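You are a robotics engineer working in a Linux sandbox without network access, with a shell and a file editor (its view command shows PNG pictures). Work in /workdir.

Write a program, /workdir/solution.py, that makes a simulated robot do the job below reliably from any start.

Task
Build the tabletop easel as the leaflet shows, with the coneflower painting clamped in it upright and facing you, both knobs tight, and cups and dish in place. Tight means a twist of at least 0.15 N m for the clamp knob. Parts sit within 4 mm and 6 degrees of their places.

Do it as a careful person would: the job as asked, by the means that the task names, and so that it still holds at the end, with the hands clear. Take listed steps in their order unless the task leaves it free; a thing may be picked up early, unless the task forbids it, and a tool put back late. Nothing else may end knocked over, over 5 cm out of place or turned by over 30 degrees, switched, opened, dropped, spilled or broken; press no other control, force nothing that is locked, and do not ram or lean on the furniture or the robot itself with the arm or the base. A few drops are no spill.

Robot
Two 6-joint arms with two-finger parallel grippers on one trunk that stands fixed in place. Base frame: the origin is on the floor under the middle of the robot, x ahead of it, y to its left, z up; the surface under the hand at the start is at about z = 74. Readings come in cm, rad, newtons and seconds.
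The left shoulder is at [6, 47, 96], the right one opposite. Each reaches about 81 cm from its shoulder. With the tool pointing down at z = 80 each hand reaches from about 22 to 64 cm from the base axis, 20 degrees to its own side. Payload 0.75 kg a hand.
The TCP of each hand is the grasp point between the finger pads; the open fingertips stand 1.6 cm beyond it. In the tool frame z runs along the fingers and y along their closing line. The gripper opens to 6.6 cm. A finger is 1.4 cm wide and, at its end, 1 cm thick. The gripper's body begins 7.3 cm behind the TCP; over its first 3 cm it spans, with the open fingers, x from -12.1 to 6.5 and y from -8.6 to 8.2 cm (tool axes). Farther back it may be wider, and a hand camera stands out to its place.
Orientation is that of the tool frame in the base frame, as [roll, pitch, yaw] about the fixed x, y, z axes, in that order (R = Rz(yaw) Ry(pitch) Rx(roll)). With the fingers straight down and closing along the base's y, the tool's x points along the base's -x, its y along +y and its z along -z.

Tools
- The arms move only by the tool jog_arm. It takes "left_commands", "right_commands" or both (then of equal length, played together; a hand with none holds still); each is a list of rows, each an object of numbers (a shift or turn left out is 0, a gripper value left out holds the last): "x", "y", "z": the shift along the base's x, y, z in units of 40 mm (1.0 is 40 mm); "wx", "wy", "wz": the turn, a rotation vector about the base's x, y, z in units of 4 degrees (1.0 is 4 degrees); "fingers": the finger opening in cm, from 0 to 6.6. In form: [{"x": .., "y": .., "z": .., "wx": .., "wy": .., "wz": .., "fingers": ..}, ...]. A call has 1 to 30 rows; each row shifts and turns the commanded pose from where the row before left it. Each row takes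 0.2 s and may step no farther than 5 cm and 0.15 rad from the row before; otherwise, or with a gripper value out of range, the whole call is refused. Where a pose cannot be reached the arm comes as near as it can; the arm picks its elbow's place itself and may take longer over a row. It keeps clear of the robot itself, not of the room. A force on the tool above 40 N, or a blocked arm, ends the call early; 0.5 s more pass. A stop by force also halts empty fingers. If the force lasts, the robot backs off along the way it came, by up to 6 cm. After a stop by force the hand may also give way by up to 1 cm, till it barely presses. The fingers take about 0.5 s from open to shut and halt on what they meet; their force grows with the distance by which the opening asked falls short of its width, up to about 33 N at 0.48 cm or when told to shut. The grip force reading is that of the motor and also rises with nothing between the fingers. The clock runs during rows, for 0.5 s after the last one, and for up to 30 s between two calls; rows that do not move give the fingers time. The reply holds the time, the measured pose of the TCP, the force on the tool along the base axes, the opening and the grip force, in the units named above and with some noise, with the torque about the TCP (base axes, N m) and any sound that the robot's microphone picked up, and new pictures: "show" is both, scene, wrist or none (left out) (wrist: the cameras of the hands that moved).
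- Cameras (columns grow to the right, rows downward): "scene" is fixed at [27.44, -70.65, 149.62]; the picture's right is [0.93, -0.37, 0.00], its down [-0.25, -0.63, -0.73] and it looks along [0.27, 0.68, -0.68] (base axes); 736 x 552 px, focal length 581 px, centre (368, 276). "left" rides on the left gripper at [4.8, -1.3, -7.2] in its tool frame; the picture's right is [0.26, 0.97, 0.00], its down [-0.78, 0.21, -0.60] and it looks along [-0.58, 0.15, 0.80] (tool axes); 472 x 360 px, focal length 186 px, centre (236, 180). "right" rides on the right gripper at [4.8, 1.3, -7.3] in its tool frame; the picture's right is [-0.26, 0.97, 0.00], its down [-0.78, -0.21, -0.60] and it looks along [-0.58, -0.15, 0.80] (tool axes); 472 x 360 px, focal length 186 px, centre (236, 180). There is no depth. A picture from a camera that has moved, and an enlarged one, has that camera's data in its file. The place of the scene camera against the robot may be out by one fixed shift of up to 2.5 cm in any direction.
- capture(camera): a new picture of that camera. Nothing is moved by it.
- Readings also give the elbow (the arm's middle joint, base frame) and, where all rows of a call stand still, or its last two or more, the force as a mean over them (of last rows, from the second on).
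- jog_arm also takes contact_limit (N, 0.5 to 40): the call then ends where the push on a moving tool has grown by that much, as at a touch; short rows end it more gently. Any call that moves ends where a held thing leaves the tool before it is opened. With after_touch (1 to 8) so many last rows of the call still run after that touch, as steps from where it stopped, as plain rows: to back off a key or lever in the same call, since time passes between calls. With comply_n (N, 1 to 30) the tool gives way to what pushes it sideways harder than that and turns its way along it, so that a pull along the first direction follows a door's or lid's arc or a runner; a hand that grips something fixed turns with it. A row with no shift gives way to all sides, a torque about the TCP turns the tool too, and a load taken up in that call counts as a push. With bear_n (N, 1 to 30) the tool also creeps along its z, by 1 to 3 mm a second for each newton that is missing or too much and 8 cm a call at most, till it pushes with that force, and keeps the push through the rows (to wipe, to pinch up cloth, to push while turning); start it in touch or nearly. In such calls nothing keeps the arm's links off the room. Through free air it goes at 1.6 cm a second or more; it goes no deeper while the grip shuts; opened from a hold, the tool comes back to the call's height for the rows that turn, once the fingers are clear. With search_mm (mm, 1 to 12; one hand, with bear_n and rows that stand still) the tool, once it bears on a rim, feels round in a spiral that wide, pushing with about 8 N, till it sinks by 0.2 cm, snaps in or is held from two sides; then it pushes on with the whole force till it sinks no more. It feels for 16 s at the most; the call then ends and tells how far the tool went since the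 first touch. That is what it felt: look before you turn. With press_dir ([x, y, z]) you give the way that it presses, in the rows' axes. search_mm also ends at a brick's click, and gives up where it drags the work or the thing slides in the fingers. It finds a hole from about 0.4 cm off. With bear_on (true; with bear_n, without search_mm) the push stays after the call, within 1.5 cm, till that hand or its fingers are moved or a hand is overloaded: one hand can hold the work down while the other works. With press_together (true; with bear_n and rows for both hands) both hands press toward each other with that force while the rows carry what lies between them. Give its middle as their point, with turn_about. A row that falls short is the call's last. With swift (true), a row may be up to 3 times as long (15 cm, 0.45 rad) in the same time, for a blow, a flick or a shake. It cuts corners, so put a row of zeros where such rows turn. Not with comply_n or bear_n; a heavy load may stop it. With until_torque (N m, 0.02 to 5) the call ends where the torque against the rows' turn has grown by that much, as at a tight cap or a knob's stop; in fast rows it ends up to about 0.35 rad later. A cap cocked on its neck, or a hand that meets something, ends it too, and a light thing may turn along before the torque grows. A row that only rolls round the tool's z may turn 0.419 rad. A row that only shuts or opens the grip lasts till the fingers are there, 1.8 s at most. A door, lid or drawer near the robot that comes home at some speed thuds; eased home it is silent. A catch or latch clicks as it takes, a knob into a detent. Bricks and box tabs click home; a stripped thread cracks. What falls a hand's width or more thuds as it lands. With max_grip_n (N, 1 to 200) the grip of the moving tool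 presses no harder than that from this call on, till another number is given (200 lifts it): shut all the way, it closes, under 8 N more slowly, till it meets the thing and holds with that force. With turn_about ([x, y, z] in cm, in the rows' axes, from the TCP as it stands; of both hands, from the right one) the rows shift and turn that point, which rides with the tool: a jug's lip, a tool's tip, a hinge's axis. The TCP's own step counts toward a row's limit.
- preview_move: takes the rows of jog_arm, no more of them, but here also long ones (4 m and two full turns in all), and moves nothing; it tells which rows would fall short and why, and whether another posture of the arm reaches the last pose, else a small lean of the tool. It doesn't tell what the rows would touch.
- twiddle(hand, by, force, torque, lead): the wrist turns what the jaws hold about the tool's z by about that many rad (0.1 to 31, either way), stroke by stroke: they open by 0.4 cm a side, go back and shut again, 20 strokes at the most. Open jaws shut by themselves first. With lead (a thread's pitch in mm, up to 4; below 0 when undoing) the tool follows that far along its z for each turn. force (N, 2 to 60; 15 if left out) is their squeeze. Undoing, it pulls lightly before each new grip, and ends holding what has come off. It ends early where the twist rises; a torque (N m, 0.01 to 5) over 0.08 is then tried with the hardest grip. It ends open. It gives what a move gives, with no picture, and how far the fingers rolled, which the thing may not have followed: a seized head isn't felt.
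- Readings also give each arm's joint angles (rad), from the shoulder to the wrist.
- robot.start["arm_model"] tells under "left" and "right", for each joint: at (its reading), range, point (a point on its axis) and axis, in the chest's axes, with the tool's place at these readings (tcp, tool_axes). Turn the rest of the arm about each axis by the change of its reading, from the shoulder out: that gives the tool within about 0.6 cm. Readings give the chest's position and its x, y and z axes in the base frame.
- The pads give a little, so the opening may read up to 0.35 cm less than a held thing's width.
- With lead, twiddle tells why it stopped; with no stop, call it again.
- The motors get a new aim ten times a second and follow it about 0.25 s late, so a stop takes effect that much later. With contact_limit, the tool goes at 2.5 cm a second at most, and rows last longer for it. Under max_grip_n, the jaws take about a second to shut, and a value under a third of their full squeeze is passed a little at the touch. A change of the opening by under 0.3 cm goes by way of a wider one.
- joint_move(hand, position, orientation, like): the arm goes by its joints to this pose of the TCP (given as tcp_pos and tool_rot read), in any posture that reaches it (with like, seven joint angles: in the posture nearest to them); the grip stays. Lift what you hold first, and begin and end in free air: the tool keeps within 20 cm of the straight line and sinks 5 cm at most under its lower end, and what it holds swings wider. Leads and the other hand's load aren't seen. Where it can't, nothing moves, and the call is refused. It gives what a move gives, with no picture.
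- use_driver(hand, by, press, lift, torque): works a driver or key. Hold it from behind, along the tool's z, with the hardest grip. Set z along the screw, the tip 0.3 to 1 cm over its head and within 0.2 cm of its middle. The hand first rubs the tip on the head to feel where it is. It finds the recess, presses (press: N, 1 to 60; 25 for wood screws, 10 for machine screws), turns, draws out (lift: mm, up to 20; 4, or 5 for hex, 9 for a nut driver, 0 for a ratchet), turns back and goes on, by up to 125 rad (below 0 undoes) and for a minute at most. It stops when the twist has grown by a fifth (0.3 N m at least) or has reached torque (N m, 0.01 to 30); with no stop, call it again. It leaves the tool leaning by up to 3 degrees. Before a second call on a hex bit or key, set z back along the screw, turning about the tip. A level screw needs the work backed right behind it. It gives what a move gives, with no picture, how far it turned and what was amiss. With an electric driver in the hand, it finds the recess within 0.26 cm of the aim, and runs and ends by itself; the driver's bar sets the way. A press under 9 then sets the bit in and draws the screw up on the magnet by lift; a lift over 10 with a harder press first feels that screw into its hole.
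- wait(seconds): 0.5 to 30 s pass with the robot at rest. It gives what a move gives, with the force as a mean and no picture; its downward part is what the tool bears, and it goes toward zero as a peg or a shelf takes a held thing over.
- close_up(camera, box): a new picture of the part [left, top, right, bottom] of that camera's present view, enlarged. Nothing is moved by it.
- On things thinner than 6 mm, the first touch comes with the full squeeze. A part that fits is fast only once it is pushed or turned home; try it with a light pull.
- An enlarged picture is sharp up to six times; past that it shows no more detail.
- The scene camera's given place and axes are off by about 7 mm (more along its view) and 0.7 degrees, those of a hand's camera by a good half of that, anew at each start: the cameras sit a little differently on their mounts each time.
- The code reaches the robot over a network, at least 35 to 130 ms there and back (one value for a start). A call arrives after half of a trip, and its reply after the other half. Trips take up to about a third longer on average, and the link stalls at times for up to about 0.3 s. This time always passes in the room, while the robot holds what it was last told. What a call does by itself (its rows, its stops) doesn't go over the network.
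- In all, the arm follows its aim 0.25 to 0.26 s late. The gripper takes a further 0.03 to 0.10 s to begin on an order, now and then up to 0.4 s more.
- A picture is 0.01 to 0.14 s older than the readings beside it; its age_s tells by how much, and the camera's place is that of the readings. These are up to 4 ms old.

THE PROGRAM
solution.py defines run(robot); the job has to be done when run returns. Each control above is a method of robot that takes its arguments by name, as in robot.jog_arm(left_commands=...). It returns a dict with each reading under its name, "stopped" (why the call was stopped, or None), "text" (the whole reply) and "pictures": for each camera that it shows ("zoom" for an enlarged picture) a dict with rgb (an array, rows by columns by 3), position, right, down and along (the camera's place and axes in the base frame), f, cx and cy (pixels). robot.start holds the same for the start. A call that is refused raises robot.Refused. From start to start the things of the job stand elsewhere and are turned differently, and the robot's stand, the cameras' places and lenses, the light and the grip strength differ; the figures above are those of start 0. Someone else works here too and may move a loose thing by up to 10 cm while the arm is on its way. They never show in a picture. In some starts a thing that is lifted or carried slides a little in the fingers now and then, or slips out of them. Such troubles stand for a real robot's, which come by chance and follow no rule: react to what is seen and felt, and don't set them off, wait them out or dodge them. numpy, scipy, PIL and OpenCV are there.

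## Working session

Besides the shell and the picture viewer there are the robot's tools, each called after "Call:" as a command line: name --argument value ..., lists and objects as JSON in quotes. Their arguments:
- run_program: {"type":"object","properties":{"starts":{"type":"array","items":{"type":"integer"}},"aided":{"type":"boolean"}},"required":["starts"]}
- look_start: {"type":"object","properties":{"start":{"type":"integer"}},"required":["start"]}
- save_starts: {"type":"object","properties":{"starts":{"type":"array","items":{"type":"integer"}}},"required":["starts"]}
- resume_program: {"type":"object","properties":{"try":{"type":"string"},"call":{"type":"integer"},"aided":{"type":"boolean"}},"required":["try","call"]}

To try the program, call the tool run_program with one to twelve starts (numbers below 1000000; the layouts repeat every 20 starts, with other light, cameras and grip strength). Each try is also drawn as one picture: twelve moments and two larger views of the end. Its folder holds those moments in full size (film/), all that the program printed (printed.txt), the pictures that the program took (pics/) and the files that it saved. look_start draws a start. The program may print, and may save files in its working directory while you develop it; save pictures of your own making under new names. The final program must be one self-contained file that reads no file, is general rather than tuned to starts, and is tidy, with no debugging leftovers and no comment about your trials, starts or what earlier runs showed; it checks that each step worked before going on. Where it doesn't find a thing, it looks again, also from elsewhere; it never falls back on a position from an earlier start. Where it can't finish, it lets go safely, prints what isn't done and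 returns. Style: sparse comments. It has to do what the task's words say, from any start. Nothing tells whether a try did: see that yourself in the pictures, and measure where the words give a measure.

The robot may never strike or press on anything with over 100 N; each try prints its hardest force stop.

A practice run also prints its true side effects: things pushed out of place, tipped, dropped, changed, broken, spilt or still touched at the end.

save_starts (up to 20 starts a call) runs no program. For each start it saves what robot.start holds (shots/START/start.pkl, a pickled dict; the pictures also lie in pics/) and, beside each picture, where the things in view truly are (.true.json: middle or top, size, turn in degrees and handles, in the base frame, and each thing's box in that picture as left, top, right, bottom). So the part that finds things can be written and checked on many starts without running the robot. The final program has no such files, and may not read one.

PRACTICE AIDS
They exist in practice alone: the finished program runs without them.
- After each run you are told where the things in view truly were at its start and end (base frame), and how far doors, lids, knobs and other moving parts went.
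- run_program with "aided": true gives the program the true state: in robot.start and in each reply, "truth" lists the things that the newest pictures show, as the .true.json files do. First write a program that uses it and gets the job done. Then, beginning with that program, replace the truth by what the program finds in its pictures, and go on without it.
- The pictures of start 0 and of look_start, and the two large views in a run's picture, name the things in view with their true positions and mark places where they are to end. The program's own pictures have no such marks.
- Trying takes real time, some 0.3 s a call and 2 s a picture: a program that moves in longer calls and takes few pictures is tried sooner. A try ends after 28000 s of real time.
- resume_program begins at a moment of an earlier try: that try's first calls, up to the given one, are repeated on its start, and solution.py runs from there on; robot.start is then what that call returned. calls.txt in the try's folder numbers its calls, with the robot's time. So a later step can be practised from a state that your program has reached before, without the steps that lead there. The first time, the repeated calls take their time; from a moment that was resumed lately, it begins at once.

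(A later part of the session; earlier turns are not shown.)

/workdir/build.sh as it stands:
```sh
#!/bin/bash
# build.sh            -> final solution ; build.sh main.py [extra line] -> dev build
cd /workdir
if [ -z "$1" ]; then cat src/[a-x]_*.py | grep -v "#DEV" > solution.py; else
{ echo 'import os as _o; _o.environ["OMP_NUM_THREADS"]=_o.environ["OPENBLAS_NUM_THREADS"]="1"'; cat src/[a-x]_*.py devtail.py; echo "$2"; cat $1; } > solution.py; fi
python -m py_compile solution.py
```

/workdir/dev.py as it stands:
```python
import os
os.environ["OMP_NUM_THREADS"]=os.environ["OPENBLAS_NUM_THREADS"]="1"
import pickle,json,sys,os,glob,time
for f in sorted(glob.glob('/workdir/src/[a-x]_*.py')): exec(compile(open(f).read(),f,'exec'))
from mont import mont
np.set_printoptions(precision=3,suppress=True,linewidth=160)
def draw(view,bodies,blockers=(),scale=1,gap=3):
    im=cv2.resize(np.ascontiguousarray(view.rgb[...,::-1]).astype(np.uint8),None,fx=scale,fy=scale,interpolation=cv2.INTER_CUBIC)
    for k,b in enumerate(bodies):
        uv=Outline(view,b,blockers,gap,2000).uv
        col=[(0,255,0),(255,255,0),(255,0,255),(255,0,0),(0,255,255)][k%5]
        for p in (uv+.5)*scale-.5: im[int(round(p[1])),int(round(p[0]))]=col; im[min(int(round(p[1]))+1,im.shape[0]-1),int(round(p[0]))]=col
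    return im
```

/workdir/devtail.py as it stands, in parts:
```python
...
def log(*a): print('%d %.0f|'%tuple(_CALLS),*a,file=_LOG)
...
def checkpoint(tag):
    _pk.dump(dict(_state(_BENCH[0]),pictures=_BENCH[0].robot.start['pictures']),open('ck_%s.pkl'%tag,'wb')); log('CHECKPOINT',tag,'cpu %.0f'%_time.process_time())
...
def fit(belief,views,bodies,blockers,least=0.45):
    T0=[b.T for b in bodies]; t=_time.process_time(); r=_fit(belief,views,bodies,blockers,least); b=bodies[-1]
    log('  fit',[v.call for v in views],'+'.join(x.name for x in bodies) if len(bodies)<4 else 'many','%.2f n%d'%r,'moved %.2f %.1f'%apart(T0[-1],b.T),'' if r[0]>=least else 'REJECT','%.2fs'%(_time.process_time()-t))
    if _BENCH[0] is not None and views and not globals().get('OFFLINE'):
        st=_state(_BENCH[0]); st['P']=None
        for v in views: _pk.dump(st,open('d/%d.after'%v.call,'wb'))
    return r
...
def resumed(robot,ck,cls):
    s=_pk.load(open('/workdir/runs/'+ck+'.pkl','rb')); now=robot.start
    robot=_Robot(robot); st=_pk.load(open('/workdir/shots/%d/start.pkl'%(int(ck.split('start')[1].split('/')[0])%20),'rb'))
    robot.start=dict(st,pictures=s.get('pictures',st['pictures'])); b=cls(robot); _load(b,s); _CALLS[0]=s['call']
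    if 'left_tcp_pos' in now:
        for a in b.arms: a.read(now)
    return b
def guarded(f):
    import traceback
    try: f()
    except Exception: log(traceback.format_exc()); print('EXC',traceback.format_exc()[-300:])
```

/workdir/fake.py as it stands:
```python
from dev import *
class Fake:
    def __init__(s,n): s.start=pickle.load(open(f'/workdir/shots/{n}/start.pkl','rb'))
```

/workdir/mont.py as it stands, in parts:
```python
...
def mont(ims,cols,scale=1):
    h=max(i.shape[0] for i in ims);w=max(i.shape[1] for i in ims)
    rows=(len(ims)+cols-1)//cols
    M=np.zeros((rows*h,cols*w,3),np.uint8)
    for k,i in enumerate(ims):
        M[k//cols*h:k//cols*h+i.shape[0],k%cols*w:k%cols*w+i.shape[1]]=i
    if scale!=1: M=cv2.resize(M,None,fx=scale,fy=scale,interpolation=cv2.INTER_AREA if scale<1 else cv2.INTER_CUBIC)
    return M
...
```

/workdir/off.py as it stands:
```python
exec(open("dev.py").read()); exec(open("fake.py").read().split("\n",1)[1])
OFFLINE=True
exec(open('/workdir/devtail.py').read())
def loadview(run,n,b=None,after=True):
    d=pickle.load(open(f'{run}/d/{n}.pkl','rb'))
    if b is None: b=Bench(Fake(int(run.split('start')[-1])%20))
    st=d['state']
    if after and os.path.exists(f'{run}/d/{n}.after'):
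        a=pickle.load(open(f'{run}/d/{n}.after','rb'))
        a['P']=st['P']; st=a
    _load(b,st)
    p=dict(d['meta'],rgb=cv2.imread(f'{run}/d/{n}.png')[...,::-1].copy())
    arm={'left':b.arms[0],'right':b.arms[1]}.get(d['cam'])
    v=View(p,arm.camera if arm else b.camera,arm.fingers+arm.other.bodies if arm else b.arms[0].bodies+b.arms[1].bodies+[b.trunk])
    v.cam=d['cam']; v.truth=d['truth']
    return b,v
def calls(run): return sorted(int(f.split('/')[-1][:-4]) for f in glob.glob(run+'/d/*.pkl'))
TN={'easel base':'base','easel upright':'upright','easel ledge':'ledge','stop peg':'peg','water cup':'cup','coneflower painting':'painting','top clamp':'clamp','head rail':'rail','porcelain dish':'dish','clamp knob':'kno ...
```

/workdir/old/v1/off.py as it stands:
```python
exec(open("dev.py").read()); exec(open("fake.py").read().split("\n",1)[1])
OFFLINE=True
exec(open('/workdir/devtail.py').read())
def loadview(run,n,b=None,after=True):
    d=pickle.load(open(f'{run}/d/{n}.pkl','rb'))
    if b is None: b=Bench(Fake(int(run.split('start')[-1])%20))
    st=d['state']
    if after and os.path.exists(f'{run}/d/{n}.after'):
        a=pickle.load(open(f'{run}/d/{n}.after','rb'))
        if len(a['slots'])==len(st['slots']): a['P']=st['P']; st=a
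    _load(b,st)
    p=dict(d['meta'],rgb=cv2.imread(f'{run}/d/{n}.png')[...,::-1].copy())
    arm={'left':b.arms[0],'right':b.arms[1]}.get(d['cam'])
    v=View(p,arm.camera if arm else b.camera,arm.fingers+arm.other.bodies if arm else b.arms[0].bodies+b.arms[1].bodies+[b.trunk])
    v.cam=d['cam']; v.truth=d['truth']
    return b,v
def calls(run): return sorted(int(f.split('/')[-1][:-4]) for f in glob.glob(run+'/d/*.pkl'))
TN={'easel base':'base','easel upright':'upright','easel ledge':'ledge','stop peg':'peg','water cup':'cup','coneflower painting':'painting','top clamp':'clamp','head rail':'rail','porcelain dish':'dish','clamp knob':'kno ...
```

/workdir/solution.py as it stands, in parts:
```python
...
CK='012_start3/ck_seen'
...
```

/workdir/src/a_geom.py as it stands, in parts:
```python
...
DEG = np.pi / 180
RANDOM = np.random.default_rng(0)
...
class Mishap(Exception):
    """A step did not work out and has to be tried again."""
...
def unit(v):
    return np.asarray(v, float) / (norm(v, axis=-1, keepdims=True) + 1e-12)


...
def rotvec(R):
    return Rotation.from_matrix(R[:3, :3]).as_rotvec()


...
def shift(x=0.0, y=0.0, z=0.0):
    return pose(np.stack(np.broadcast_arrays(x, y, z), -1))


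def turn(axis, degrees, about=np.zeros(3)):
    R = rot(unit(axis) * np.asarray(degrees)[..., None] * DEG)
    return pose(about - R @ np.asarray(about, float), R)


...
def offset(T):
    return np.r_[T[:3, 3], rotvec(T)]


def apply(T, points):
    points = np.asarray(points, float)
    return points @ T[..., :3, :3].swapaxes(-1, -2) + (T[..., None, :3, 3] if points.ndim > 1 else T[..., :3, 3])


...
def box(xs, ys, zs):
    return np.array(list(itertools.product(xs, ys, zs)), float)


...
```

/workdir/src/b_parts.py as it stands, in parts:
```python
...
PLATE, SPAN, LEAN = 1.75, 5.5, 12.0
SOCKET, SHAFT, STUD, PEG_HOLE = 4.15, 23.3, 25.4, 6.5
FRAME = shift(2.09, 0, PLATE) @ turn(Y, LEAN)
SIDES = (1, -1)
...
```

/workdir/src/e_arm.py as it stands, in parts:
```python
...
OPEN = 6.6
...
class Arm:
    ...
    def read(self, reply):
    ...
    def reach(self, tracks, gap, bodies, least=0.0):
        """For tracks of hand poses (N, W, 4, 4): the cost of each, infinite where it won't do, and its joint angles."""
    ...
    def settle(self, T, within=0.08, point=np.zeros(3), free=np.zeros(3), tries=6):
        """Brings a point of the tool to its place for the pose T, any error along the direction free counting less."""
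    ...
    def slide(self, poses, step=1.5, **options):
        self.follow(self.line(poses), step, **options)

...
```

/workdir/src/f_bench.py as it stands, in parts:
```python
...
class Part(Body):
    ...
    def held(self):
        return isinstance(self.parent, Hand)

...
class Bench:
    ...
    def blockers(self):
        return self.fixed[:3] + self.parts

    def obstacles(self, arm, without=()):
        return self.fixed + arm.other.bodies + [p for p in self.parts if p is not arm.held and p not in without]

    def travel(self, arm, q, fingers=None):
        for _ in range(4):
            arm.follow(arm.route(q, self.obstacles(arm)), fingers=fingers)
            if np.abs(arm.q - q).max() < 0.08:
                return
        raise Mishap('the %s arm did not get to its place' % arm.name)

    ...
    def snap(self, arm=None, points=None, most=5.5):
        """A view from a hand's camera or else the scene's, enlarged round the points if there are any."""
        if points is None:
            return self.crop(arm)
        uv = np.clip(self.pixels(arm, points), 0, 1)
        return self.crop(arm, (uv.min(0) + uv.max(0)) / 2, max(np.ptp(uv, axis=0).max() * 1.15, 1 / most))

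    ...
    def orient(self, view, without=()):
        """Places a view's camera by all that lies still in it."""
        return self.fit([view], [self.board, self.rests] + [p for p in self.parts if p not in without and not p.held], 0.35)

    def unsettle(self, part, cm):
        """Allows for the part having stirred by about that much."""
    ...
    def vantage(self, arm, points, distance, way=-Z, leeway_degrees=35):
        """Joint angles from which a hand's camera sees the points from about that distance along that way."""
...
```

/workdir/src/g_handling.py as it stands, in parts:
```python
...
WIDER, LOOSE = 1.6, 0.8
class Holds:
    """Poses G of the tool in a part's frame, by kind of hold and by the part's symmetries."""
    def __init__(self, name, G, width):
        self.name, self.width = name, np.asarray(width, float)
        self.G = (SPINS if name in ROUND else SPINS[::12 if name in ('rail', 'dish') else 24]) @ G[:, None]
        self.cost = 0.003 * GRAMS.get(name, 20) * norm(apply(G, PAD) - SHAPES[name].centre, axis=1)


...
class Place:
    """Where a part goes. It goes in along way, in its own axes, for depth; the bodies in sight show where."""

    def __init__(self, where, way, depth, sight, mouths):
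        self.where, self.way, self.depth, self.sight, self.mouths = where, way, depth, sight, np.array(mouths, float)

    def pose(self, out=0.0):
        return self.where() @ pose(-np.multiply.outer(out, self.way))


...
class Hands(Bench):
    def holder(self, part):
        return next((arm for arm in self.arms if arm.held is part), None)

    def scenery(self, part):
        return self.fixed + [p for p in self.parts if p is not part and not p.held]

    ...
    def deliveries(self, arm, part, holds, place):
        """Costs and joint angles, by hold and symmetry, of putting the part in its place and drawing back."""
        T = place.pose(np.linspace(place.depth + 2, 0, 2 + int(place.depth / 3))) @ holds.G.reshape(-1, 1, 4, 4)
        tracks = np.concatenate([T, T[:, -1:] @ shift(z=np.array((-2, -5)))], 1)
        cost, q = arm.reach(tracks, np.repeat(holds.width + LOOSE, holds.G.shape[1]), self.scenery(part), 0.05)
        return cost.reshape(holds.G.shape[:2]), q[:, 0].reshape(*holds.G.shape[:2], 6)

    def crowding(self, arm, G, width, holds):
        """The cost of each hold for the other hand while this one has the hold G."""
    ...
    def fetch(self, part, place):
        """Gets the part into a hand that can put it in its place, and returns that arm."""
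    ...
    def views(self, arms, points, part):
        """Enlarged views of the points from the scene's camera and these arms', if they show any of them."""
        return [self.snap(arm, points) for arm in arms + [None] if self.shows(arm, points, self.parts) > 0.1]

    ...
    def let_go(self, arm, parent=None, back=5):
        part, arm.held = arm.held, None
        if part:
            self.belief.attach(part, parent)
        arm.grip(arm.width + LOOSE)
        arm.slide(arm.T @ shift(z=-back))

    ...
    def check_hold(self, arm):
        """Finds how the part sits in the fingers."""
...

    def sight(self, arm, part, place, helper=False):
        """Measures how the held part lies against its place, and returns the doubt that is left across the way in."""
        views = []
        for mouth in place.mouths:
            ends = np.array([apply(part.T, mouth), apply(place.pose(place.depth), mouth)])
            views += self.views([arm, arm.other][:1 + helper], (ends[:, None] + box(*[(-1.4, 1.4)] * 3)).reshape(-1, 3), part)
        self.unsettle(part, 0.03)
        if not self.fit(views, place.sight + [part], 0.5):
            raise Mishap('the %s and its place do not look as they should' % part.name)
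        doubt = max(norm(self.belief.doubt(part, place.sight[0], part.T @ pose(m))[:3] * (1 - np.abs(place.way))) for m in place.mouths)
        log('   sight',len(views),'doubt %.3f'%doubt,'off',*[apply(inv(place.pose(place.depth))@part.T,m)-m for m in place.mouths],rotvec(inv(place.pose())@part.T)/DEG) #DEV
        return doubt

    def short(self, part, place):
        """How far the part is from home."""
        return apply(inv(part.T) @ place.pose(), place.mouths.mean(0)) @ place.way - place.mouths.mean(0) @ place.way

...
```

Call:
resume_program --try "012_start3" --call 40

```text
start 3: the program ran to its end; ended at 153 s after 29 calls; force stops 0; side effects: te upright1 is still touched; picture: runs/013_start3/film.png
truly, at the start (base frame, cm): easel base middle [39.9, -1.0, 78.3], turned -90.0 degrees; easel upright middle [43.7, 18.9, 76.6], turned -90.0 degrees; stop peg middle [63.1, 4.6, 75.7], turned 98.0 degrees; water cup middle [63.0, 44.2, 75.8], turned 26.0 degrees; easel upright middle [43.7, 13.9, 76.6], turned -90.0 degrees; stop peg middle [40.7, 22.3, 76.8], turned -74.0 degrees; water cup middle [51.5, 28.6, 76.9], turned -64.0 degrees; easel ledge middle [31.8, -22.7, 76.2], turned 100.0 degrees; coneflower painting middle [39.5, 31.7, 76.7], turned -90.0 degrees; top clamp middle [51.2, -19.7, 75.9], turned -155.0 degrees; head rail middle [53.0, -33.6, 75.7], turned -174.0 degrees; porcelain dish middle [65.3, -4.9, 75.5], turned -45.0 degrees; clamp knob middle [54.5, -10.5, 75.9], turned -120.0 degrees; easel board middle [45.5, -1.0, 75.6], turned -90.0 degrees; tabletop easel leaflet middle [77.8, 31.4, 87.3], turned -88.0 degrees
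truly, at the end (base frame, cm): easel base middle [39.8, -1.0, 78.3], turned -90.0 degrees; easel upright middle [43.7, 18.9, 76.6], turned -90.0 degrees; stop peg middle [63.1, 4.6, 75.7], turned 98.0 degrees; water cup middle [63.0, 44.2, 75.8], turned 26.0 degrees; easel upright middle [44.7, 4.3, 92.2], turned -89.0 degrees; stop peg middle [40.7, 22.3, 76.8], turned -74.0 degrees; water cup middle [51.5, 28.6, 76.9], turned -64.0 degrees; easel ledge middle [31.8, -22.7, 76.2], turned 101.0 degrees; coneflower painting middle [39.5, 31.7, 76.7], turned -90.0 degrees; top clamp middle [51.2, -19.7, 75.9], turned -155.0 degrees; head rail middle [53.0, -33.6, 75.7], turned -174.0 degrees; porcelain dish middle [65.3, -4.9, 75.5], turned -45.0 degrees; clamp knob middle [54.5, -10.5, 75.9], turned -120.0 degrees; easel board middle [45.5, -1.0, 75.6], turned -90.0 degrees; tabletop easel leaflet middle [77.8, 31.4, 87.3], turned -88.0 degrees
EXC ear_n=10,search_mm=4,press_dir=[float(v) for v in -p.T[:3,2]]); arm.target=None
  File "solution.py", line 1095, in send
    raise Mishap(reply['stopped'])
<run_path>.Mishap: stopped in row 3 (left hand): it sank and bears again, or is held from two sides; the commanded pose is now the measured one
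```

```bash
cd /workdir && cat runs/013*/log.txt | cut -c1-220
```

```text
40 0| PLAN upright [(np.float64(1.9), 'l', False), (np.float64(inf), 'r', False)]
40 0|    hold left [ 0.  0. 12.] z [1. 0. 0.] y [0. 1. 0.] q [-0.7   0.65  1.32 -0.06  1.21 -0.79]
42 103|   fit [42] many 0.85 n684 moved 0.02 1.9  0.18s
44 103|   fit [43, 44] upright 0.83 n510 moved 0.11 0.8  0.42s
44 103|     upright 1.00 854 0.80 301 [-1.    0.03 -0.  ] [41.7 14.6 76.6]
44 103|   fit [43, 44] upright 0.81 n425 moved 0.08 0.1  0.13s
44 103|     upright 1.00 841 0.76 262 [-1.   -0.03  0.  ] [39.6 14.6 76.6]
44 103|   fit [43, 44] upright 0.63 n499 moved 0.06 21.2  0.22s
44 103|     upright 1.00 957 0.60 147 [-0.33  0.94 -0.01] [41.7 14.6 76.6]
47 107|   fit [46, 47] upright 0.86 n446 moved 0.06 0.2  0.22s
52 115|    closing, off by [0.07 0.11 0.13]
53 116|    gap 1.90 for 1.98
56 118|   fit [55, 56] upright 0.87 n491 moved 0.08 0.5  0.27s
56 118| PLAN upright [(np.float64(0.8), 'l', False)]
56 118|    hold left [ 0.11 -0.01 11.92] z [ 1.   -0.01 -0.01] y [0.01 1.   0.  ] q [-0.7   0.71  1.35 -0.05  1.13 -0.79]
56 118| CHECKPOINT held1 cpu 5
59 124|   fit [58, 59] upright 0.86 n483 moved 0.16 0.3  0.32s
60 124|   fit [60] base+upright 0.90 n376 moved 0.04 0.1  0.06s
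60 124|    sight 1 doubt 0.101 off [0.17 0.3  2.32] [ 0.24 -0.21  0.24]
63 128|   fit [63] base+upright 0.90 n388 moved 0.04 0.1  0.06s
63 128|    sight 1 doubt 0.103 off [-0.01  0.06  0.77] [ 0.25  0.02 -0.21]
67 132|   fit [67] base+upright 0.90 n388 moved 0.04 0.0  0.07s
67 132|    sight 1 doubt 0.106 off [-0.01  0.02  0.45] [ 0.24 -0.02  0.03]
67 132| CHECKPOINT front1 cpu 7
68 135| PUSH 3.45 short 4.40 lat [0.18 0.07] F [ 0.3 -1.1  9.2]
69 153| STOP stopped in row 3 (left hand): it sank and bears again, or is held from two sides; the commanded pose is now the measured one
69 153| Traceback (most recent call last):
  File "solution.py", line 1718, in guarded
    try: f()
         ~^^
  File "solution.py", line 1736, in <lambda>
    b=resumed(robot,CK,Hands); guarded(lambda:job(b))
                                              ~~~^^^
  File "solution.py", line 1729, in job
    r=arm.send([{}]*3,bear_n=10,search_mm=4,press_dir=[float(v) for v in -p.T[:3,2]]); arm.target=None
  File "solution.py", line 1095, in send
    raise Mishap(reply['stopped'])
<run_path>.Mishap: stopped in row 3 (left hand): it sank and bears again, or is held from two sides; the commanded pose is now the measured one
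```

```bash
cd /workdir && cat > show.py <<'E'
exec(open("off.py").read())
# show.py run cols scale calls... : pictures with fitted outlines
run=sorted(glob.glob('runs/'+sys.argv[1]+'*'))[0]; ims=[]
for n in sys.argv[4:]:
    raw=n.endswith('r'); b,v=loadview(run,int(n.rstrip('rb')),after=not n.endswith('b'))
    im=draw(v,[] if raw else b.parts,b.blockers(),gap=4); cv2.putText(im,n,(3,16),0,.6,(0,255,255),2); ims.append(cv2.resize(im,(472,360),interpolation=cv2.INTER_AREA) if float(sys.argv[3])<=1 else im)
cv2.imwrite('v/a.png',mont(ims,int(sys.argv[2]),min(float(sys.argv[3]),1)))
E
python show.py 013 3 1 43 46 55 58 59 67; tail -5 runs/013_start3/calls.txt | cut -c1-400
```

```text
65 131.1 s jog_arm
66 132.5 s jog_arm
67 132.5 s close_up
68 134.7 s jog_arm
69 153.2 s jog_arm
```

View /workdir/v/a.png

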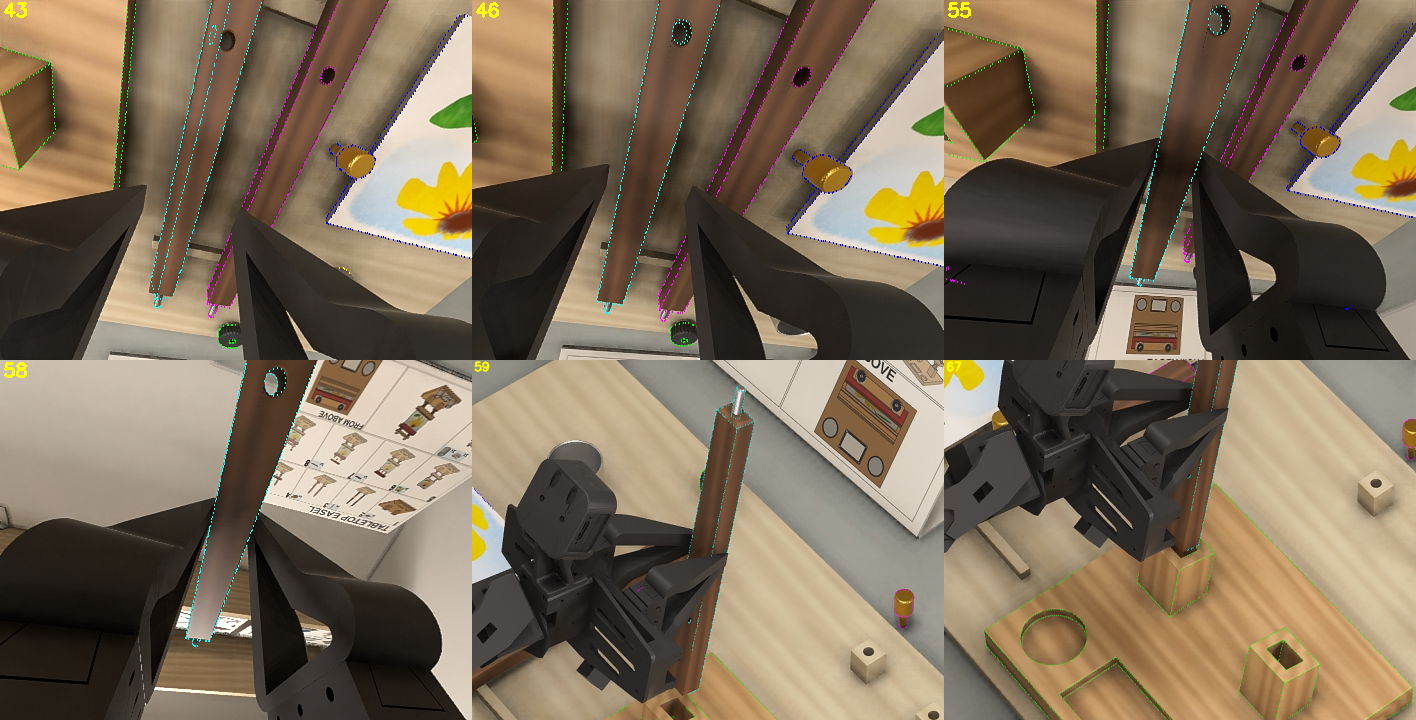

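```bash
cd /workdir && cat > exp3.py <<'E'
def job(b):
    p=b.kit[1]; arm=b.holder(p); pl=Place(lambda:b.base.T@FRAME@shift(y=SPAN),-Z,SOCKET,[b.base],[(0,0,0)])
    arm.aim=arm.q
    log(b.robot.r.start['text'][:1500])
    def st(tag): log(tag,'short %.2f'%b.short(p,pl),'lat',(inv(pl.pose())@p.T)[:2,3],rotvec(inv(pl.pose())@p.T)/DEG,'F',arm.force,'gap',arm.gap)
    st('now'); b.check_hold(arm); st('seen')
    for out in (2,1,0.3,-0.5,-1.2):
        arm.slide(pl.pose(out)@inv(p.local),0.5,pressing=True); st('push %.1f'%out)
    b.check_hold(arm); st('seen')
    arm.slide(arm.T,0.5); st('relax')
    T=arm.T
    arm.slide(shift(z=.6)@T,0.5,pressing=True); st('pull'); arm.slide(T,.5,pressing=True); st('back')
    b.let_go(arm,b.base); b.unsettle(p,.2); b.fit(b.views([arm],p.corners,p),[b.base,p]); log('REST',offset(inv(pl.pose())@p.T)*(1,1,1,57,57,57))
    b.snap(None,apply(p.T,[(0,0,0),(0,0,8)]))
def run(robot):
    b=resumed(robot,CK,Hands); guarded(lambda:job(b))
E
./build.sh exp3.py "CK='013_start3/ck_front1'"
```

```text
(no output)
```

Call:
resume_program --try "013_start3" --call 69

```text
start 3: the program ran to its end; ended at 173 s after 17 calls; force stops 0; side effects: none; picture: runs/014_start3/film.png
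truly, at the start (base frame, cm): easel base middle [39.9, -1.0, 78.3], turned -90.0 degrees; easel upright middle [43.7, 18.9, 76.6], turned -90.0 degrees; stop peg middle [63.1, 4.6, 75.7], turned 98.0 degrees; water cup middle [63.0, 44.2, 75.8], turned 26.0 degrees; easel upright middle [43.7, 13.9, 76.6], turned -90.0 degrees; stop peg middle [40.7, 22.3, 76.8], turned -74.0 degrees; water cup middle [51.5, 28.6, 76.9], turned -64.0 degrees; easel ledge middle [31.8, -22.7, 76.2], turned 100.0 degrees; coneflower painting middle [39.5, 31.7, 76.7], turned -90.0 degrees; top clamp middle [51.2, -19.7, 75.9], turned -155.0 degrees; head rail middle [53.0, -33.6, 75.7], turned -174.0 degrees; porcelain dish middle [65.3, -4.9, 75.5], turned -45.0 degrees; clamp knob middle [54.5, -10.5, 75.9], turned -120.0 degrees; easel board middle [45.5, -1.0, 75.6], turned -90.0 degrees; tabletop easel leaflet middle [77.8, 31.4, 87.3], turned -88.0 degrees
truly, at the end (base frame, cm): easel base middle [39.8, -1.0, 78.3], turned -90.0 degrees; easel upright middle [43.7, 18.9, 76.6], turned -90.0 degrees; stop peg middle [70.7, 5.2, 74.7], turned 94.0 degrees; water cup middle [63.0, 44.2, 75.8], turned 26.0 degrees; easel upright middle [63.7, 2.4, 75.6], turned 49.0 degrees; water cup middle [51.5, 28.6, 76.9], turned -64.0 degrees; easel ledge middle [31.8, -22.7, 76.2], turned 101.0 degrees; coneflower painting middle [39.5, 31.7, 76.7], turned -90.0 degrees; top clamp middle [51.2, -19.7, 75.9], turned -155.0 degrees; head rail middle [53.0, -33.6, 75.7], turned -174.0 degrees; porcelain dish middle [65.3, -4.9, 75.5], turned -45.0 degrees; clamp knob middle [59.9, 22.2, 75.9], turned 22.0 degrees; clamp knob middle [54.5, -10.5, 75.9], turned -120.0 degrees; easel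 board middle [45.5, -1.0, 75.6], turned -90.0 degrees
```

```bash
cd /workdir; cat runs/014*/log.txt | cut -c1-420
```

```text
67 0| time_s: 151.5
left_tcp_pos: [45.67, 5.28, 92.12]
left_tool_rot: [-2.768, 1.305, -2.744]
left_force: [2.9, -4.2, 11.2]
left_mean force: [2.02, -0.08, 10.49]
left_wrist_torque: [0.17, -0.05, 0.31]
left_finger_gap: 1.88
left_grip_force: 33.5
left_joint angles: [1.121, 0.67, 0.0, 1.58, 1.494, -1.077, -0.829]
left_elbow: [16.05, 25.76, 115.87]
right_tcp_pos: [5.06, -71.17, 113.5]
right_tool_rot: [-3.116, 1.25, 1.562]
right_force: [-0.4, -0.5, 0.8]
right_mean force: [0.21, -0.57, 0.34]
right_wrist_torque: [0.04, 0.02, -0.02]
right_finger_gap: 6.59
right_grip_force: 0.1
right_joint angles: [-1.62, -1.114, 0.0, 2.51, 0.024, 0.497, -0.035]
right_elbow: [7.2, -22.58, 114.37]
left joints allow a turn about the tool's z of: [2.094, -3.84]
the left tool went since the first touch: [-0.21, -0.27, -0.21]
chest position: [-0.02, -0.01, 96.01]
chest axes: [[1.0, 0.0, 0.0002], [0.0, 1.0, 0.0], [-0.0002, 0.0, 1.0]]
67 0| now short 4.33 lat [ 0.4  -0.24] [ 0.47 -2.28 -0.61] F [ 2.9 -4.2 11.2] gap 1.88
69 0|   fit [68, 69] upright 0.88 n492 moved 0.07 0.7  0.38s
69 0| seen short 4.38 lat [ 0.37 -0.2 ] [ 0.86 -1.72 -0.4 ] F [ 2.9 -4.2 11.2] gap 1.88
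70 155| push 2.0 short 4.34 lat [ 0.59 -0.3 ] [-1.02 -2.04  0.24] F [ 2.2  0.7 24.9] gap 1.88
71 156| push 1.0 short 4.28 lat [ 0.88 -0.36] [-1.41 -3.08  0.08] F [ 3.   2.2 29.2] gap 1.88
72 158| push 0.3 short 4.24 lat [ 1.03 -0.37] [-1.71 -3.58  0.23] F [-0.9 11.5 33.8] gap 1.88
73 160| push -0.5 short 3.21 lat [ 1.17 -0.3 ] [-1.85 -3.26  0.44] F [ 1.5  8.3 31.7] gap 1.88
74 162| push -1.2 short 2.96 lat [ 1.31 -0.37] [-2.14 -3.56  0.46] F [-0.1  8.4 34.7] gap 1.87
76 162|   fit [75, 76] upright 0.72 n485 moved 0.83 3.6  0.33s
76 162| seen short 3.04 lat [ 0.48 -0.29] [-1.61  0.03  0.58] F [-0.1  8.4 34.7] gap 1.87
77 166| relax short 3.06 lat [ 0.49 -0.31] [-2.39  0.43  1.3 ] F [0.6 3.4 1.4] gap 1.89
78 167| pull short 3.05 lat [ 0.4  -0.25] [-2.55  0.72  1.4 ] F [ 5.3 -9.2 -3.5] gap 1.89
79 169| back short 3.06 lat [ 0.49 -0.3 ] [-1.89  0.35  1.48] F [-3.5  9.8  9.5] gap 1.89
80 170| SOUND heard: thud
83 172|   fit [82, 83] base+upright 0.31 n689 moved 0.00 0.0 REJECT 0.40s
83 172| REST [ 0.49 -0.3   3.07 -1.88  0.35  1.47]
```

```bash
cd /workdir
python - <<'E'
p='src/g_handling.py'; s=open(p).read()
s=s[:s.index("    def sight(self")]
s=s.replace("""    def __init__(self, where, way, depth, sight, mouths):
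        self.where, self.way, self.depth, self.sight, self.mouths = where, way, depth, sight, np.array(mouths, float)
""","""    def __init__(self, where, depth, sight, mouths=((0, 0, 0),), entries=shift(z=np.array([(0.3, -0.6)]))):
        self.where, self.depth, self.sight, self.mouths, self.entries = where, depth, sight, np.array(mouths, float), entries
""").replace("""Where a part goes. It goes in along way, in its own axes, for depth; the bodies in sight show where.""","""Where a part goes. It goes down its own z for depth once its mouths meet the bodies in sight, entering
    by one of the entries: tracks of poses against that of the first touch.""").replace("return self.where() @ pose(-np.multiply.outer(out, self.way))","return self.where() @ shift(z=out)")
s=s.replace("""        cost, q = arm.reach(tracks, np.repeat(holds.width + LOOSE, holds.G.shape[1]), self.scenery(part), 0.05)
""","""        cost, q = arm.reach(tracks, np.repeat(holds.width + LOOSE, holds.G.shape[1]), self.scenery(part), 0.05)
        seen = apply(inv(holds.G.reshape(-1, 4, 4) @ arm.camera.local), place.mouths)
        cost += 1.5 * np.mean(np.any(np.abs(seen[..., :2] + (0, 0.35) * seen[..., 2:]) > (1.1, 0.45) * seen[..., 2:], -1), 1)
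""")
s+='''    def sight(self, arm, part, place):
        """Measures how the held part lies against its place, and returns the doubt that is left across the way in."""
        views = []
        for mouth in place.mouths:
            ends = np.array([apply(part.T, mouth), apply(place.pose(place.depth), mouth)])
            views += self.views(self.arms, (ends[:, None] + box(*[(-1.4, 1.4)] * 3)).reshape(-1, 3), part)
        self.unsettle(part, 0.03)
        if not self.fit(views, place.sight + [part], 0.5):
            raise Mishap('the %s and its place do not look as they should' % part.name)
        doubt = max(norm(self.belief.doubt(part, place.sight[0], part.T @ pose(m))[:2]) for m in place.mouths)
        log('   sight',len(views),'doubt %.3f'%doubt,'off',*[apply(inv(place.pose(place.depth))@part.T,m)-m for m in place.mouths],rotvec(inv(place.pose())@part.T)/DEG) #DEV
        return doubt

    def short(self, part, place):
        """How far the part is from home."""
        return np.mean((apply(inv(place.pose()) @ part.T, place.mouths) - place.mouths)[:, 2])

    def watch(self, arm, part, place):
        """Brings the other hand's camera to where it sees the part meet its place."""
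        points = apply(place.pose(place.depth), (place.mouths[:, None] + box((-1.5, 1.5), (-1.5, 1.5), (0.3,))).reshape(-1, 3))
        way = unit(points.mean(0) - arm.other.shoulder.T[:3, 3] + (0, 0, -10))
        self.travel(arm.other, self.vantage(arm.other, points, 19 + np.ptp(place.mouths), way, 50), OPEN)

    def present(self, arm, part, place):
        """Brings the part to just before its place."""
        holds = Holds(part.name, inv(part.local)[None], [arm.width])
        cost, q = self.deliveries(arm, part, holds, place)
        part.local = inv(holds.G[0, cost.argmin()])
        self.unsettle(part, 0.05)
        self.travel(arm, q[0, cost.argmin()])
        self.check_hold(arm)
        if self.sight(arm, part, place) > 0.0:
            self.watch(arm, part, place)
            self.sight(arm, part, place)

    def carry(self, arm, poses, step=0.5):
        """Moves the held part through these poses, pressing on what is in its way."""
        arm.slide(poses @ inv(arm.held.local), step, pressing=True)

    def enter(self, arm, part, place):
        tracks = place.pose(place.depth) @ place.entries @ inv(part.local)
        cost = arm.reach(tracks, arm.width, self.obstacles(arm), -0.1)[0] * RANDOM.uniform(1, 1.3, len(tracks))
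        entry = place.entries[cost.argmin()]
        log('   entry',cost) #DEV
        for within in (0.15, 0.07):
            arm.settle(place.pose(place.depth) @ entry[0] @ inv(part.local), within, apply(part.local, place.mouths.mean(0)), part.T[:3, 2])
            self.sight(arm, part, place)
        self.carry(arm, place.pose(place.depth) @ entry[1:])
        log('   entered to %.2f'%(place.depth-self.short(part,place)),(inv(place.pose())@part.T)[:2,3],arm.force) #DEV
        return self.short(part, place) < place.depth + entry[-1, 2, 3] / 2


def corner_first(x, y):
    """A track on which a foot dips its corner (x, y) into the socket, finds both walls and straightens up."""
    corner, way = np.array((x, y, 0)), np.sign((x, y, 0))
    steps = ((-0.22, 0.25, 18), (-0.22, -0.22, 18), (0.2, -0.3, 18), (0.25, -0.35, 12), (0.25, -0.4, 6), (0.2, -0.5, 1), (0, -1.1, 0))
    return [pose(across * way + down * Z) @ turn(np.cross(Z, way), lean, corner) for across, down, lean in steps]


CORNERS_FIRST = np.array([corner_first(0.69 * a, 0.99 * b) for a in SIDES for b in SIDES])
'''
open(p,'w').write(s)
E
cat > exp2.py <<'E'
def job(b,which=(1,2)):
    for k,s in zip(which,SIDES):
        p=b.kit[k]; pl=Place(lambda:b.base.T@FRAME@shift(y=s*SPAN),SOCKET,[b.base],entries=CORNERS_FIRST)
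        def st(tag): log(tag,'short %.2f'%b.short(p,pl),'lat',(inv(pl.pose())@p.T)[:2,3],rotvec(inv(pl.pose())@p.T)/DEG,'F',arm.force,'gap',arm.gap)
        arm=b.fetch(p,pl); checkpoint('held%d'%k)
        b.present(arm,p,pl); checkpoint('front%d'%k)
        for t in range(4):
            ok=b.enter(arm,p,pl); b.unsettle(p,.1); b.sight(arm,p,pl)
            if ok and t>=2: break
            b.carry(arm,pl.pose(SOCKET+1)); arm.target=None; b.check_hold(arm)
        else: return
        for out in (2,1,0.3,-0.5,-1.0):
            b.carry(arm,pl.pose(out)); st('push %.1f'%out)
        b.check_hold(arm); st('seen')
        if b.short(p,pl)>1: return
        arm.slide(arm.T,0.5); st('relax')
        T=arm.T
        arm.slide(shift(z=.6)@T,0.5,pressing=True); st('pull'); arm.slide(shift(z=-.3)@T,.5,pressing=True); st('back'); arm.slide(arm.T,0.5)
        b.let_go(arm,b.base); b.unsettle(p,.2); b.fit(b.views(b.arms,p.corners,p),[b.base,p]); log('REST',offset(inv(pl.pose())@p.T)*(1,1,1,57,57,57))
        p.placed=True; checkpoint('in%d'%k)
def run(robot):
    b=resumed(robot,CK,Hands); guarded(lambda:job(b))
E
./build.sh exp2.py "CK='012_start3/ck_seen'"
```

```text
(no output)
```

Call:
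resume_program --try "012_start3" --call 40

```text
start 3: the program ran to its end; ended at 361 s after 179 calls; force stops 0; side effects: none; picture: runs/015_start3/film.png
truly, at the start (base frame, cm): easel base middle [39.9, -1.0, 78.3], turned -90.0 degrees; easel upright middle [43.7, 18.9, 76.6], turned -90.0 degrees; stop peg middle [63.1, 4.6, 75.7], turned 98.0 degrees; water cup middle [63.0, 44.2, 75.8], turned 26.0 degrees; easel upright middle [43.7, 13.9, 76.6], turned -90.0 degrees; stop peg middle [40.7, 22.3, 76.8], turned -74.0 degrees; water cup middle [51.5, 28.6, 76.9], turned -64.0 degrees; easel ledge middle [31.8, -22.7, 76.2], turned 100.0 degrees; coneflower painting middle [39.5, 31.7, 76.7], turned -90.0 degrees; top clamp middle [51.2, -19.7, 75.9], turned -155.0 degrees; head rail middle [53.0, -33.6, 75.7], turned -174.0 degrees; porcelain dish middle [65.3, -4.9, 75.5], turned -45.0 degrees; clamp knob middle [54.5, -10.5, 75.9], turned -120.0 degrees; easel board middle [45.5, -1.0, 75.6], turned -90.0 degrees; tabletop easel leaflet middle [77.8, 31.4, 87.3], turned -88.0 degrees
truly, at the end (base frame, cm): easel base middle [39.8, -1.0, 78.3], turned -90.0 degrees; easel upright middle [44.6, -6.4, 89.8], turned -90.0 degrees; stop peg middle [63.1, 4.6, 75.7], turned 98.0 degrees; water cup middle [63.0, 44.2, 75.8], turned 26.0 degrees; easel upright middle [44.6, 4.6, 89.8], turned -90.0 degrees; stop peg middle [40.7, 22.3, 76.8], turned -74.0 degrees; water cup middle [51.5, 28.6, 76.9], turned -64.0 degrees; easel ledge middle [31.8, -22.7, 76.2], turned 101.0 degrees; coneflower painting middle [39.5, 31.7, 76.7], turned -90.0 degrees; top clamp middle [51.2, -19.7, 75.9], turned -155.0 degrees;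 head rail middle [53.0, -33.6, 75.7], turned -174.0 degrees; porcelain dish middle [65.4, -4.9, 75.5], turned -45.0 degrees; clamp knob middle [59.9, 22.2, 75.9], turned 22.0 degrees; clamp knob middle [54.5, -10.5, 75.9], turned -120.0 degrees; easel board middle [45.5, -1.0, 75.6], turned -90.0 degrees
```

```bash
cd /workdir; grep -v "  fit\|     upright" runs/015*/log.txt | cut -c1-200
```

```text
40 0| PLAN upright [(np.float64(3.4), 'l', False), (np.float64(inf), 'r', False)]
40 0|    hold left [ 0.  0. 12.] z [1. 0. 0.] y [0. 1. 0.] q [-0.7   0.65  1.32 -0.06  1.21 -0.79]
50 113|    closing, off by [-0.02  0.01  0.07]
51 114|    gap 1.92 for 1.98
54 116| PLAN upright [(np.float64(2.3), 'l', False)]
54 116|    hold left [ 0.07  0.   12.03] z [ 1. -0.  0.] y [0. 1. 0.] q [-0.7   0.72  1.35 -0.04  1.13 -0.81]
54 116| CHECKPOINT held1 cpu 6
58 124|    sight 1 doubt 0.099 off [0.41 0.4  1.92] [ 0.66 -0.33  0.69]
64 138|    sight 2 doubt 0.058 off [0.43 0.53 1.65] [ 0.99 -0.27  0.94]
64 138| CHECKPOINT front1 cpu 9
64 138|    entry [0.94 1.   0.92  inf]
68 144|    sight 2 doubt 0.056 off [ 0.22 -0.15  0.77] [-12.74 -12.81  -0.08]
72 147|    sight 2 doubt 0.049 off [ 0.23 -0.18  0.59] [-12.92 -12.61  -0.  ]
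73 153|    entered to 1.15 [-0.2   0.05] [-4.4  8.9  2.7]
75 153|    sight 2 doubt 0.076 off [ 0.03  0.05 -1.22] [ 0.14 -0.75  0.2 ]
78 156|    entry [0.86 0.95 0.89  inf]
82 161|    sight 2 doubt 0.054 off [-0.2  -0.16  0.85] [-12.41  12.67  -0.23]
90 169|    sight 2 doubt 0.053 off [-0.09 -0.35  0.94] [-12.84  12.59  -0.32]
91 176|    entered to 0.92 [ 0.07 -0.07] [-2.5  5.9  2.9]
93 176|    sight 2 doubt 0.074 off [-0.03 -0.03 -0.98] [-0.39  0.55  0.22]
96 179|    entry [0.86 1.18 0.9   inf]
99 182|    sight 2 doubt 0.052 off [-0.22 -0.13  0.49] [-12.77  12.56  -0.09]
107 191|    sight 2 doubt 0.050 off [-0.25 -0.21  0.38] [-13.    12.89  -0.2 ]
108 196|    entered to 0.84 [ 0.   -0.03] [-3.6  8.4  3.1]
110 196|    sight 2 doubt 0.071 off [-0.02 -0.   -0.85] [-0.24  0.21  0.18]
111 199| push 2.0 short 2.27 lat [-0. -0.] [-0.29 -0.2  -0.32] F [ 0.9 -0.7  3.7] gap 1.92
112 201| push 1.0 short 1.28 lat [0.   0.02] [-0.34 -0.33 -0.29] F [2.2 0.1 2.4] gap 1.92
113 203| push 0.3 short 0.51 lat [0.01 0.01] [-0.25 -0.29 -0.27] F [ 1.3 -0.8  3.4] gap 1.92
114 204| push -0.5 short 0.48 lat [ 0.11 -0.02] [-0.03 -1.07 -0.41] F [0.1 1.4 8.7] gap 1.92
115 206| push -1.0 short 0.47 lat [ 0.26 -0.04] [-0.05 -1.6  -0.46] F [-2.3  6.3 12.9] gap 1.92
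117 206| seen short 0.50 lat [-0.03 -0.01] [ 0.12 -0.49 -0.25] F [-2.3  6.3 12.9] gap 1.92
118 209| relax short 0.51 lat [-0.04  0.01] [ 0.04 -0.43 -0.17] F [  6.  -10.3  -8.5] gap 1.92
119 210| pull short 0.86 lat [-0.09  0.03] [-0.15 -0.41 -0.39] F [  4.8 -12.4  -9.4] gap 1.92
120 212| back short 0.82 lat [0.02 0.  ] [ 0.25 -0.9  -0.19] F [-3.4  6.8  6.3] gap 1.92
126 217| REST [-0.06  0.03  0.52 -0.02  0.08  0.93]
126 217| CHECKPOINT in1 cpu 16
126 217| PLAN upright [(np.float64(3.7), 'l', False), (np.float64(inf), 'r', False)]
126 217|    hold left [ 0.  0. 12.] z [ 0.97  0.   -0.26] y [0. 1. 0.] q [-0.54  0.77  1.13 -0.19  1.51 -0.61]
141 252|    closing, off by [-0.   -0.01 -0.06]
142 253|    gap 1.91 for 1.98
145 255| PLAN upright [(np.float64(2.5), 'l', False)]
145 255|    hold left [ 0.06 -0.01 11.97] z [ 0.96 -0.   -0.27] y [ 0.  1. -0.] q [-0.56  0.78  1.26 -0.2   1.38 -0.6 ]
145 255| CHECKPOINT held2 cpu 23
149 265|    sight 1 doubt 0.123 off [ 0.1  -0.02  2.62] [-0.23  0.53 -0.14]
153 275|    sight 2 doubt 0.072 off [ 0.17 -0.13  2.5 ] [-0.33  0.5  -0.66]
153 275| CHECKPOINT front2 cpu 28
153 275|    entry [0.99  inf 1.44  inf]
157 280|    sight 2 doubt 0.060 off [-0.21 -0.27  0.72] [-13.21  12.95  -0.34]
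165 290|    sight 2 doubt 0.057 off [-0.14 -0.09  0.63] [-12.65  12.62   0.07]
166 296|    entered to 0.87 [ 0.01 -0.03] [-3.4  8.7  2.3]
168 296|    sight 2 doubt 0.077 off [-0.01 -0.04 -0.94] [-0.15  0.27  0.08]
171 299|    entry [1.16  inf 1.29  inf]
175 304|    sight 2 doubt 0.059 off [-0.09 -0.13  0.54] [-12.49  12.7   -0.32]
181 310|    sight 2 doubt 0.056 off [-0.24 -0.26  0.55] [-13.    12.81  -0.05]
182 316|    entered to -0.22 [0.2  0.01] [-5.6 16.1  3.8]
184 316|    sight 2 doubt 0.075 off [ 0.22 -0.02  0.24] [-0.18 -0.71  0.09]
187 319|    entry [1.19  inf 1.63  inf]
192 325|    sight 2 doubt 0.058 off [-0.24 -0.16  0.76] [-12.82  12.6   -0.29]
200 334|    sight 2 doubt 0.058 off [-0.16 -0.18  0.56] [-12.72  12.76  -0.21]
201 340|    entered to 0.78 [ 0.09 -0.06] [-0.6 -1.   2.5]
203 340|    sight 2 doubt 0.075 off [-0.02 -0.06 -0.79] [0.16 0.24 0.02]
204 343| push 2.0 short 2.38 lat [-0.02 -0.06] [ 0.11 -0.08  0.06] F [-0.6 -1.8  4.4] gap 1.9
205 344| push 1.0 short 1.24 lat [-0.01 -0.04] [-0.39  0.11  0.06] F [0.2 0.6 4.6] gap 1.9
206 346| push 0.3 short 0.59 lat [ 0.01 -0.05] [-0.18  0.03 -0.03] F [-0.1 -1.3  4.6] gap 1.9
207 348| push -0.5 short 0.57 lat [ 0.17 -0.09] [-0.05 -0.71 -0.17] F [-4.6  8.4  8.8] gap 1.9
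208 350| push -1.0 short 0.56 lat [ 0.29 -0.11] [-0.06 -1.04 -0.23] F [-1.6 -0.6  9.7] gap 1.9
210 350| seen short 0.54 lat [-0.08 -0.05] [0.34 0.28 0.12] F [-1.6 -0.6  9.7] gap 1.9
211 352| relax short 0.60 lat [-0.08 -0.04] [0.01 0.28 0.39] F [ 0.   1.1 -6.1] gap 1.9
212 354| pull short 0.63 lat [-0.15  0.  ] [0.17 0.58 0.39] F [ 0.8 -0.9 -7.5] gap 1.9
213 356| back short 0.57 lat [-0.12 -0.01] [0.2  0.2  0.35] F [-2.3  5.9  4. ] gap 1.9
219 360| REST [ 0.01  0.01  0.5  -0.    0.02  0.86]
219 360| CHECKPOINT in2 cpu 37
```

View /workdir/runs/015_start3/film.png

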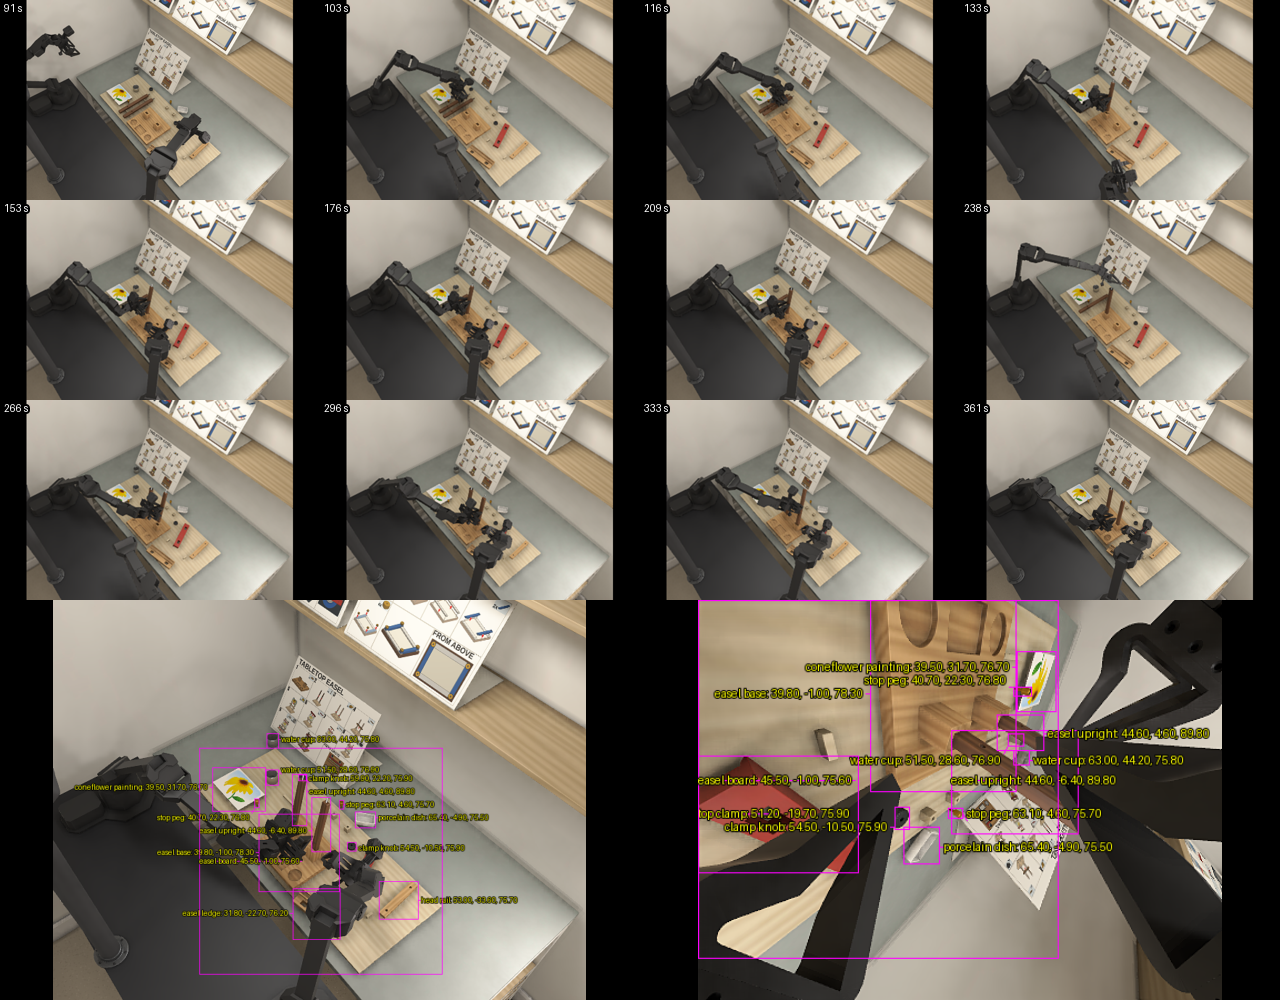

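```bash
cd /workdir && python show.py 015 3 1 109 110 109r 70 71 72; ls runs/015_start3/ runs/015_start3/film
```

```text
runs/015_start3/:
calls.txt
ck_front1.pkl
ck_front2.pkl
ck_held1.pkl
ck_held2.pkl
ck_in1.pkl
ck_in2.pkl
d
film
film.png
log.txt
pics
printed.txt
solution.py

runs/015_start3/film:
00_91s.png
01_103s.png
02_116s.png
03_133s.png
04_153s.png
05_176s.png
06_209s.png
07_238s.png
08_266s.png
09_296s.png
10_333s.png
11_361s.pngTraceback (most recent call last):
  File "/workdir/show.py", line 5, in <module>
    raw=n.endswith('r'); b,v=loadview(run,int(n.rstrip('rb')),after=not n.endswith('b'))
                             ~~~~~~~~^^^^^^^^^^^^^^^^^^^^^^^^^^^^^^^^^^^^^^^^^^^^^^^^^^^
  File "<string>", line 5, in loadview
FileNotFoundError: [Errno 2] No such file or directory: 'runs/015_start3/d/70.pkl'
```

```bash
cd /workdir && cat > exp3.py <<'E'
def job(b):
    arm=b.arms[0]; M=b.base.T@FRAME@shift(y=SPAN,z=SOCKET)
    for way in (-M[:3,2]+.12*Y,-M[:3,2]+.2*X):
        b.travel(arm,b.vantage(arm,M[:3,3],14,way,5),OPEN)
        v=b.snap(arm); b.orient(v)
        v=b.snap(arm,apply(M,box(*[(-1.5,1.5)]*3))); b.fit([v],[b.base])
def run(robot):
    b=resumed(robot,CK,Hands); guarded(lambda:job(b))
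E
./build.sh exp3.py "CK='012_start3/ck_seen'"
```

```text
(no output)
```

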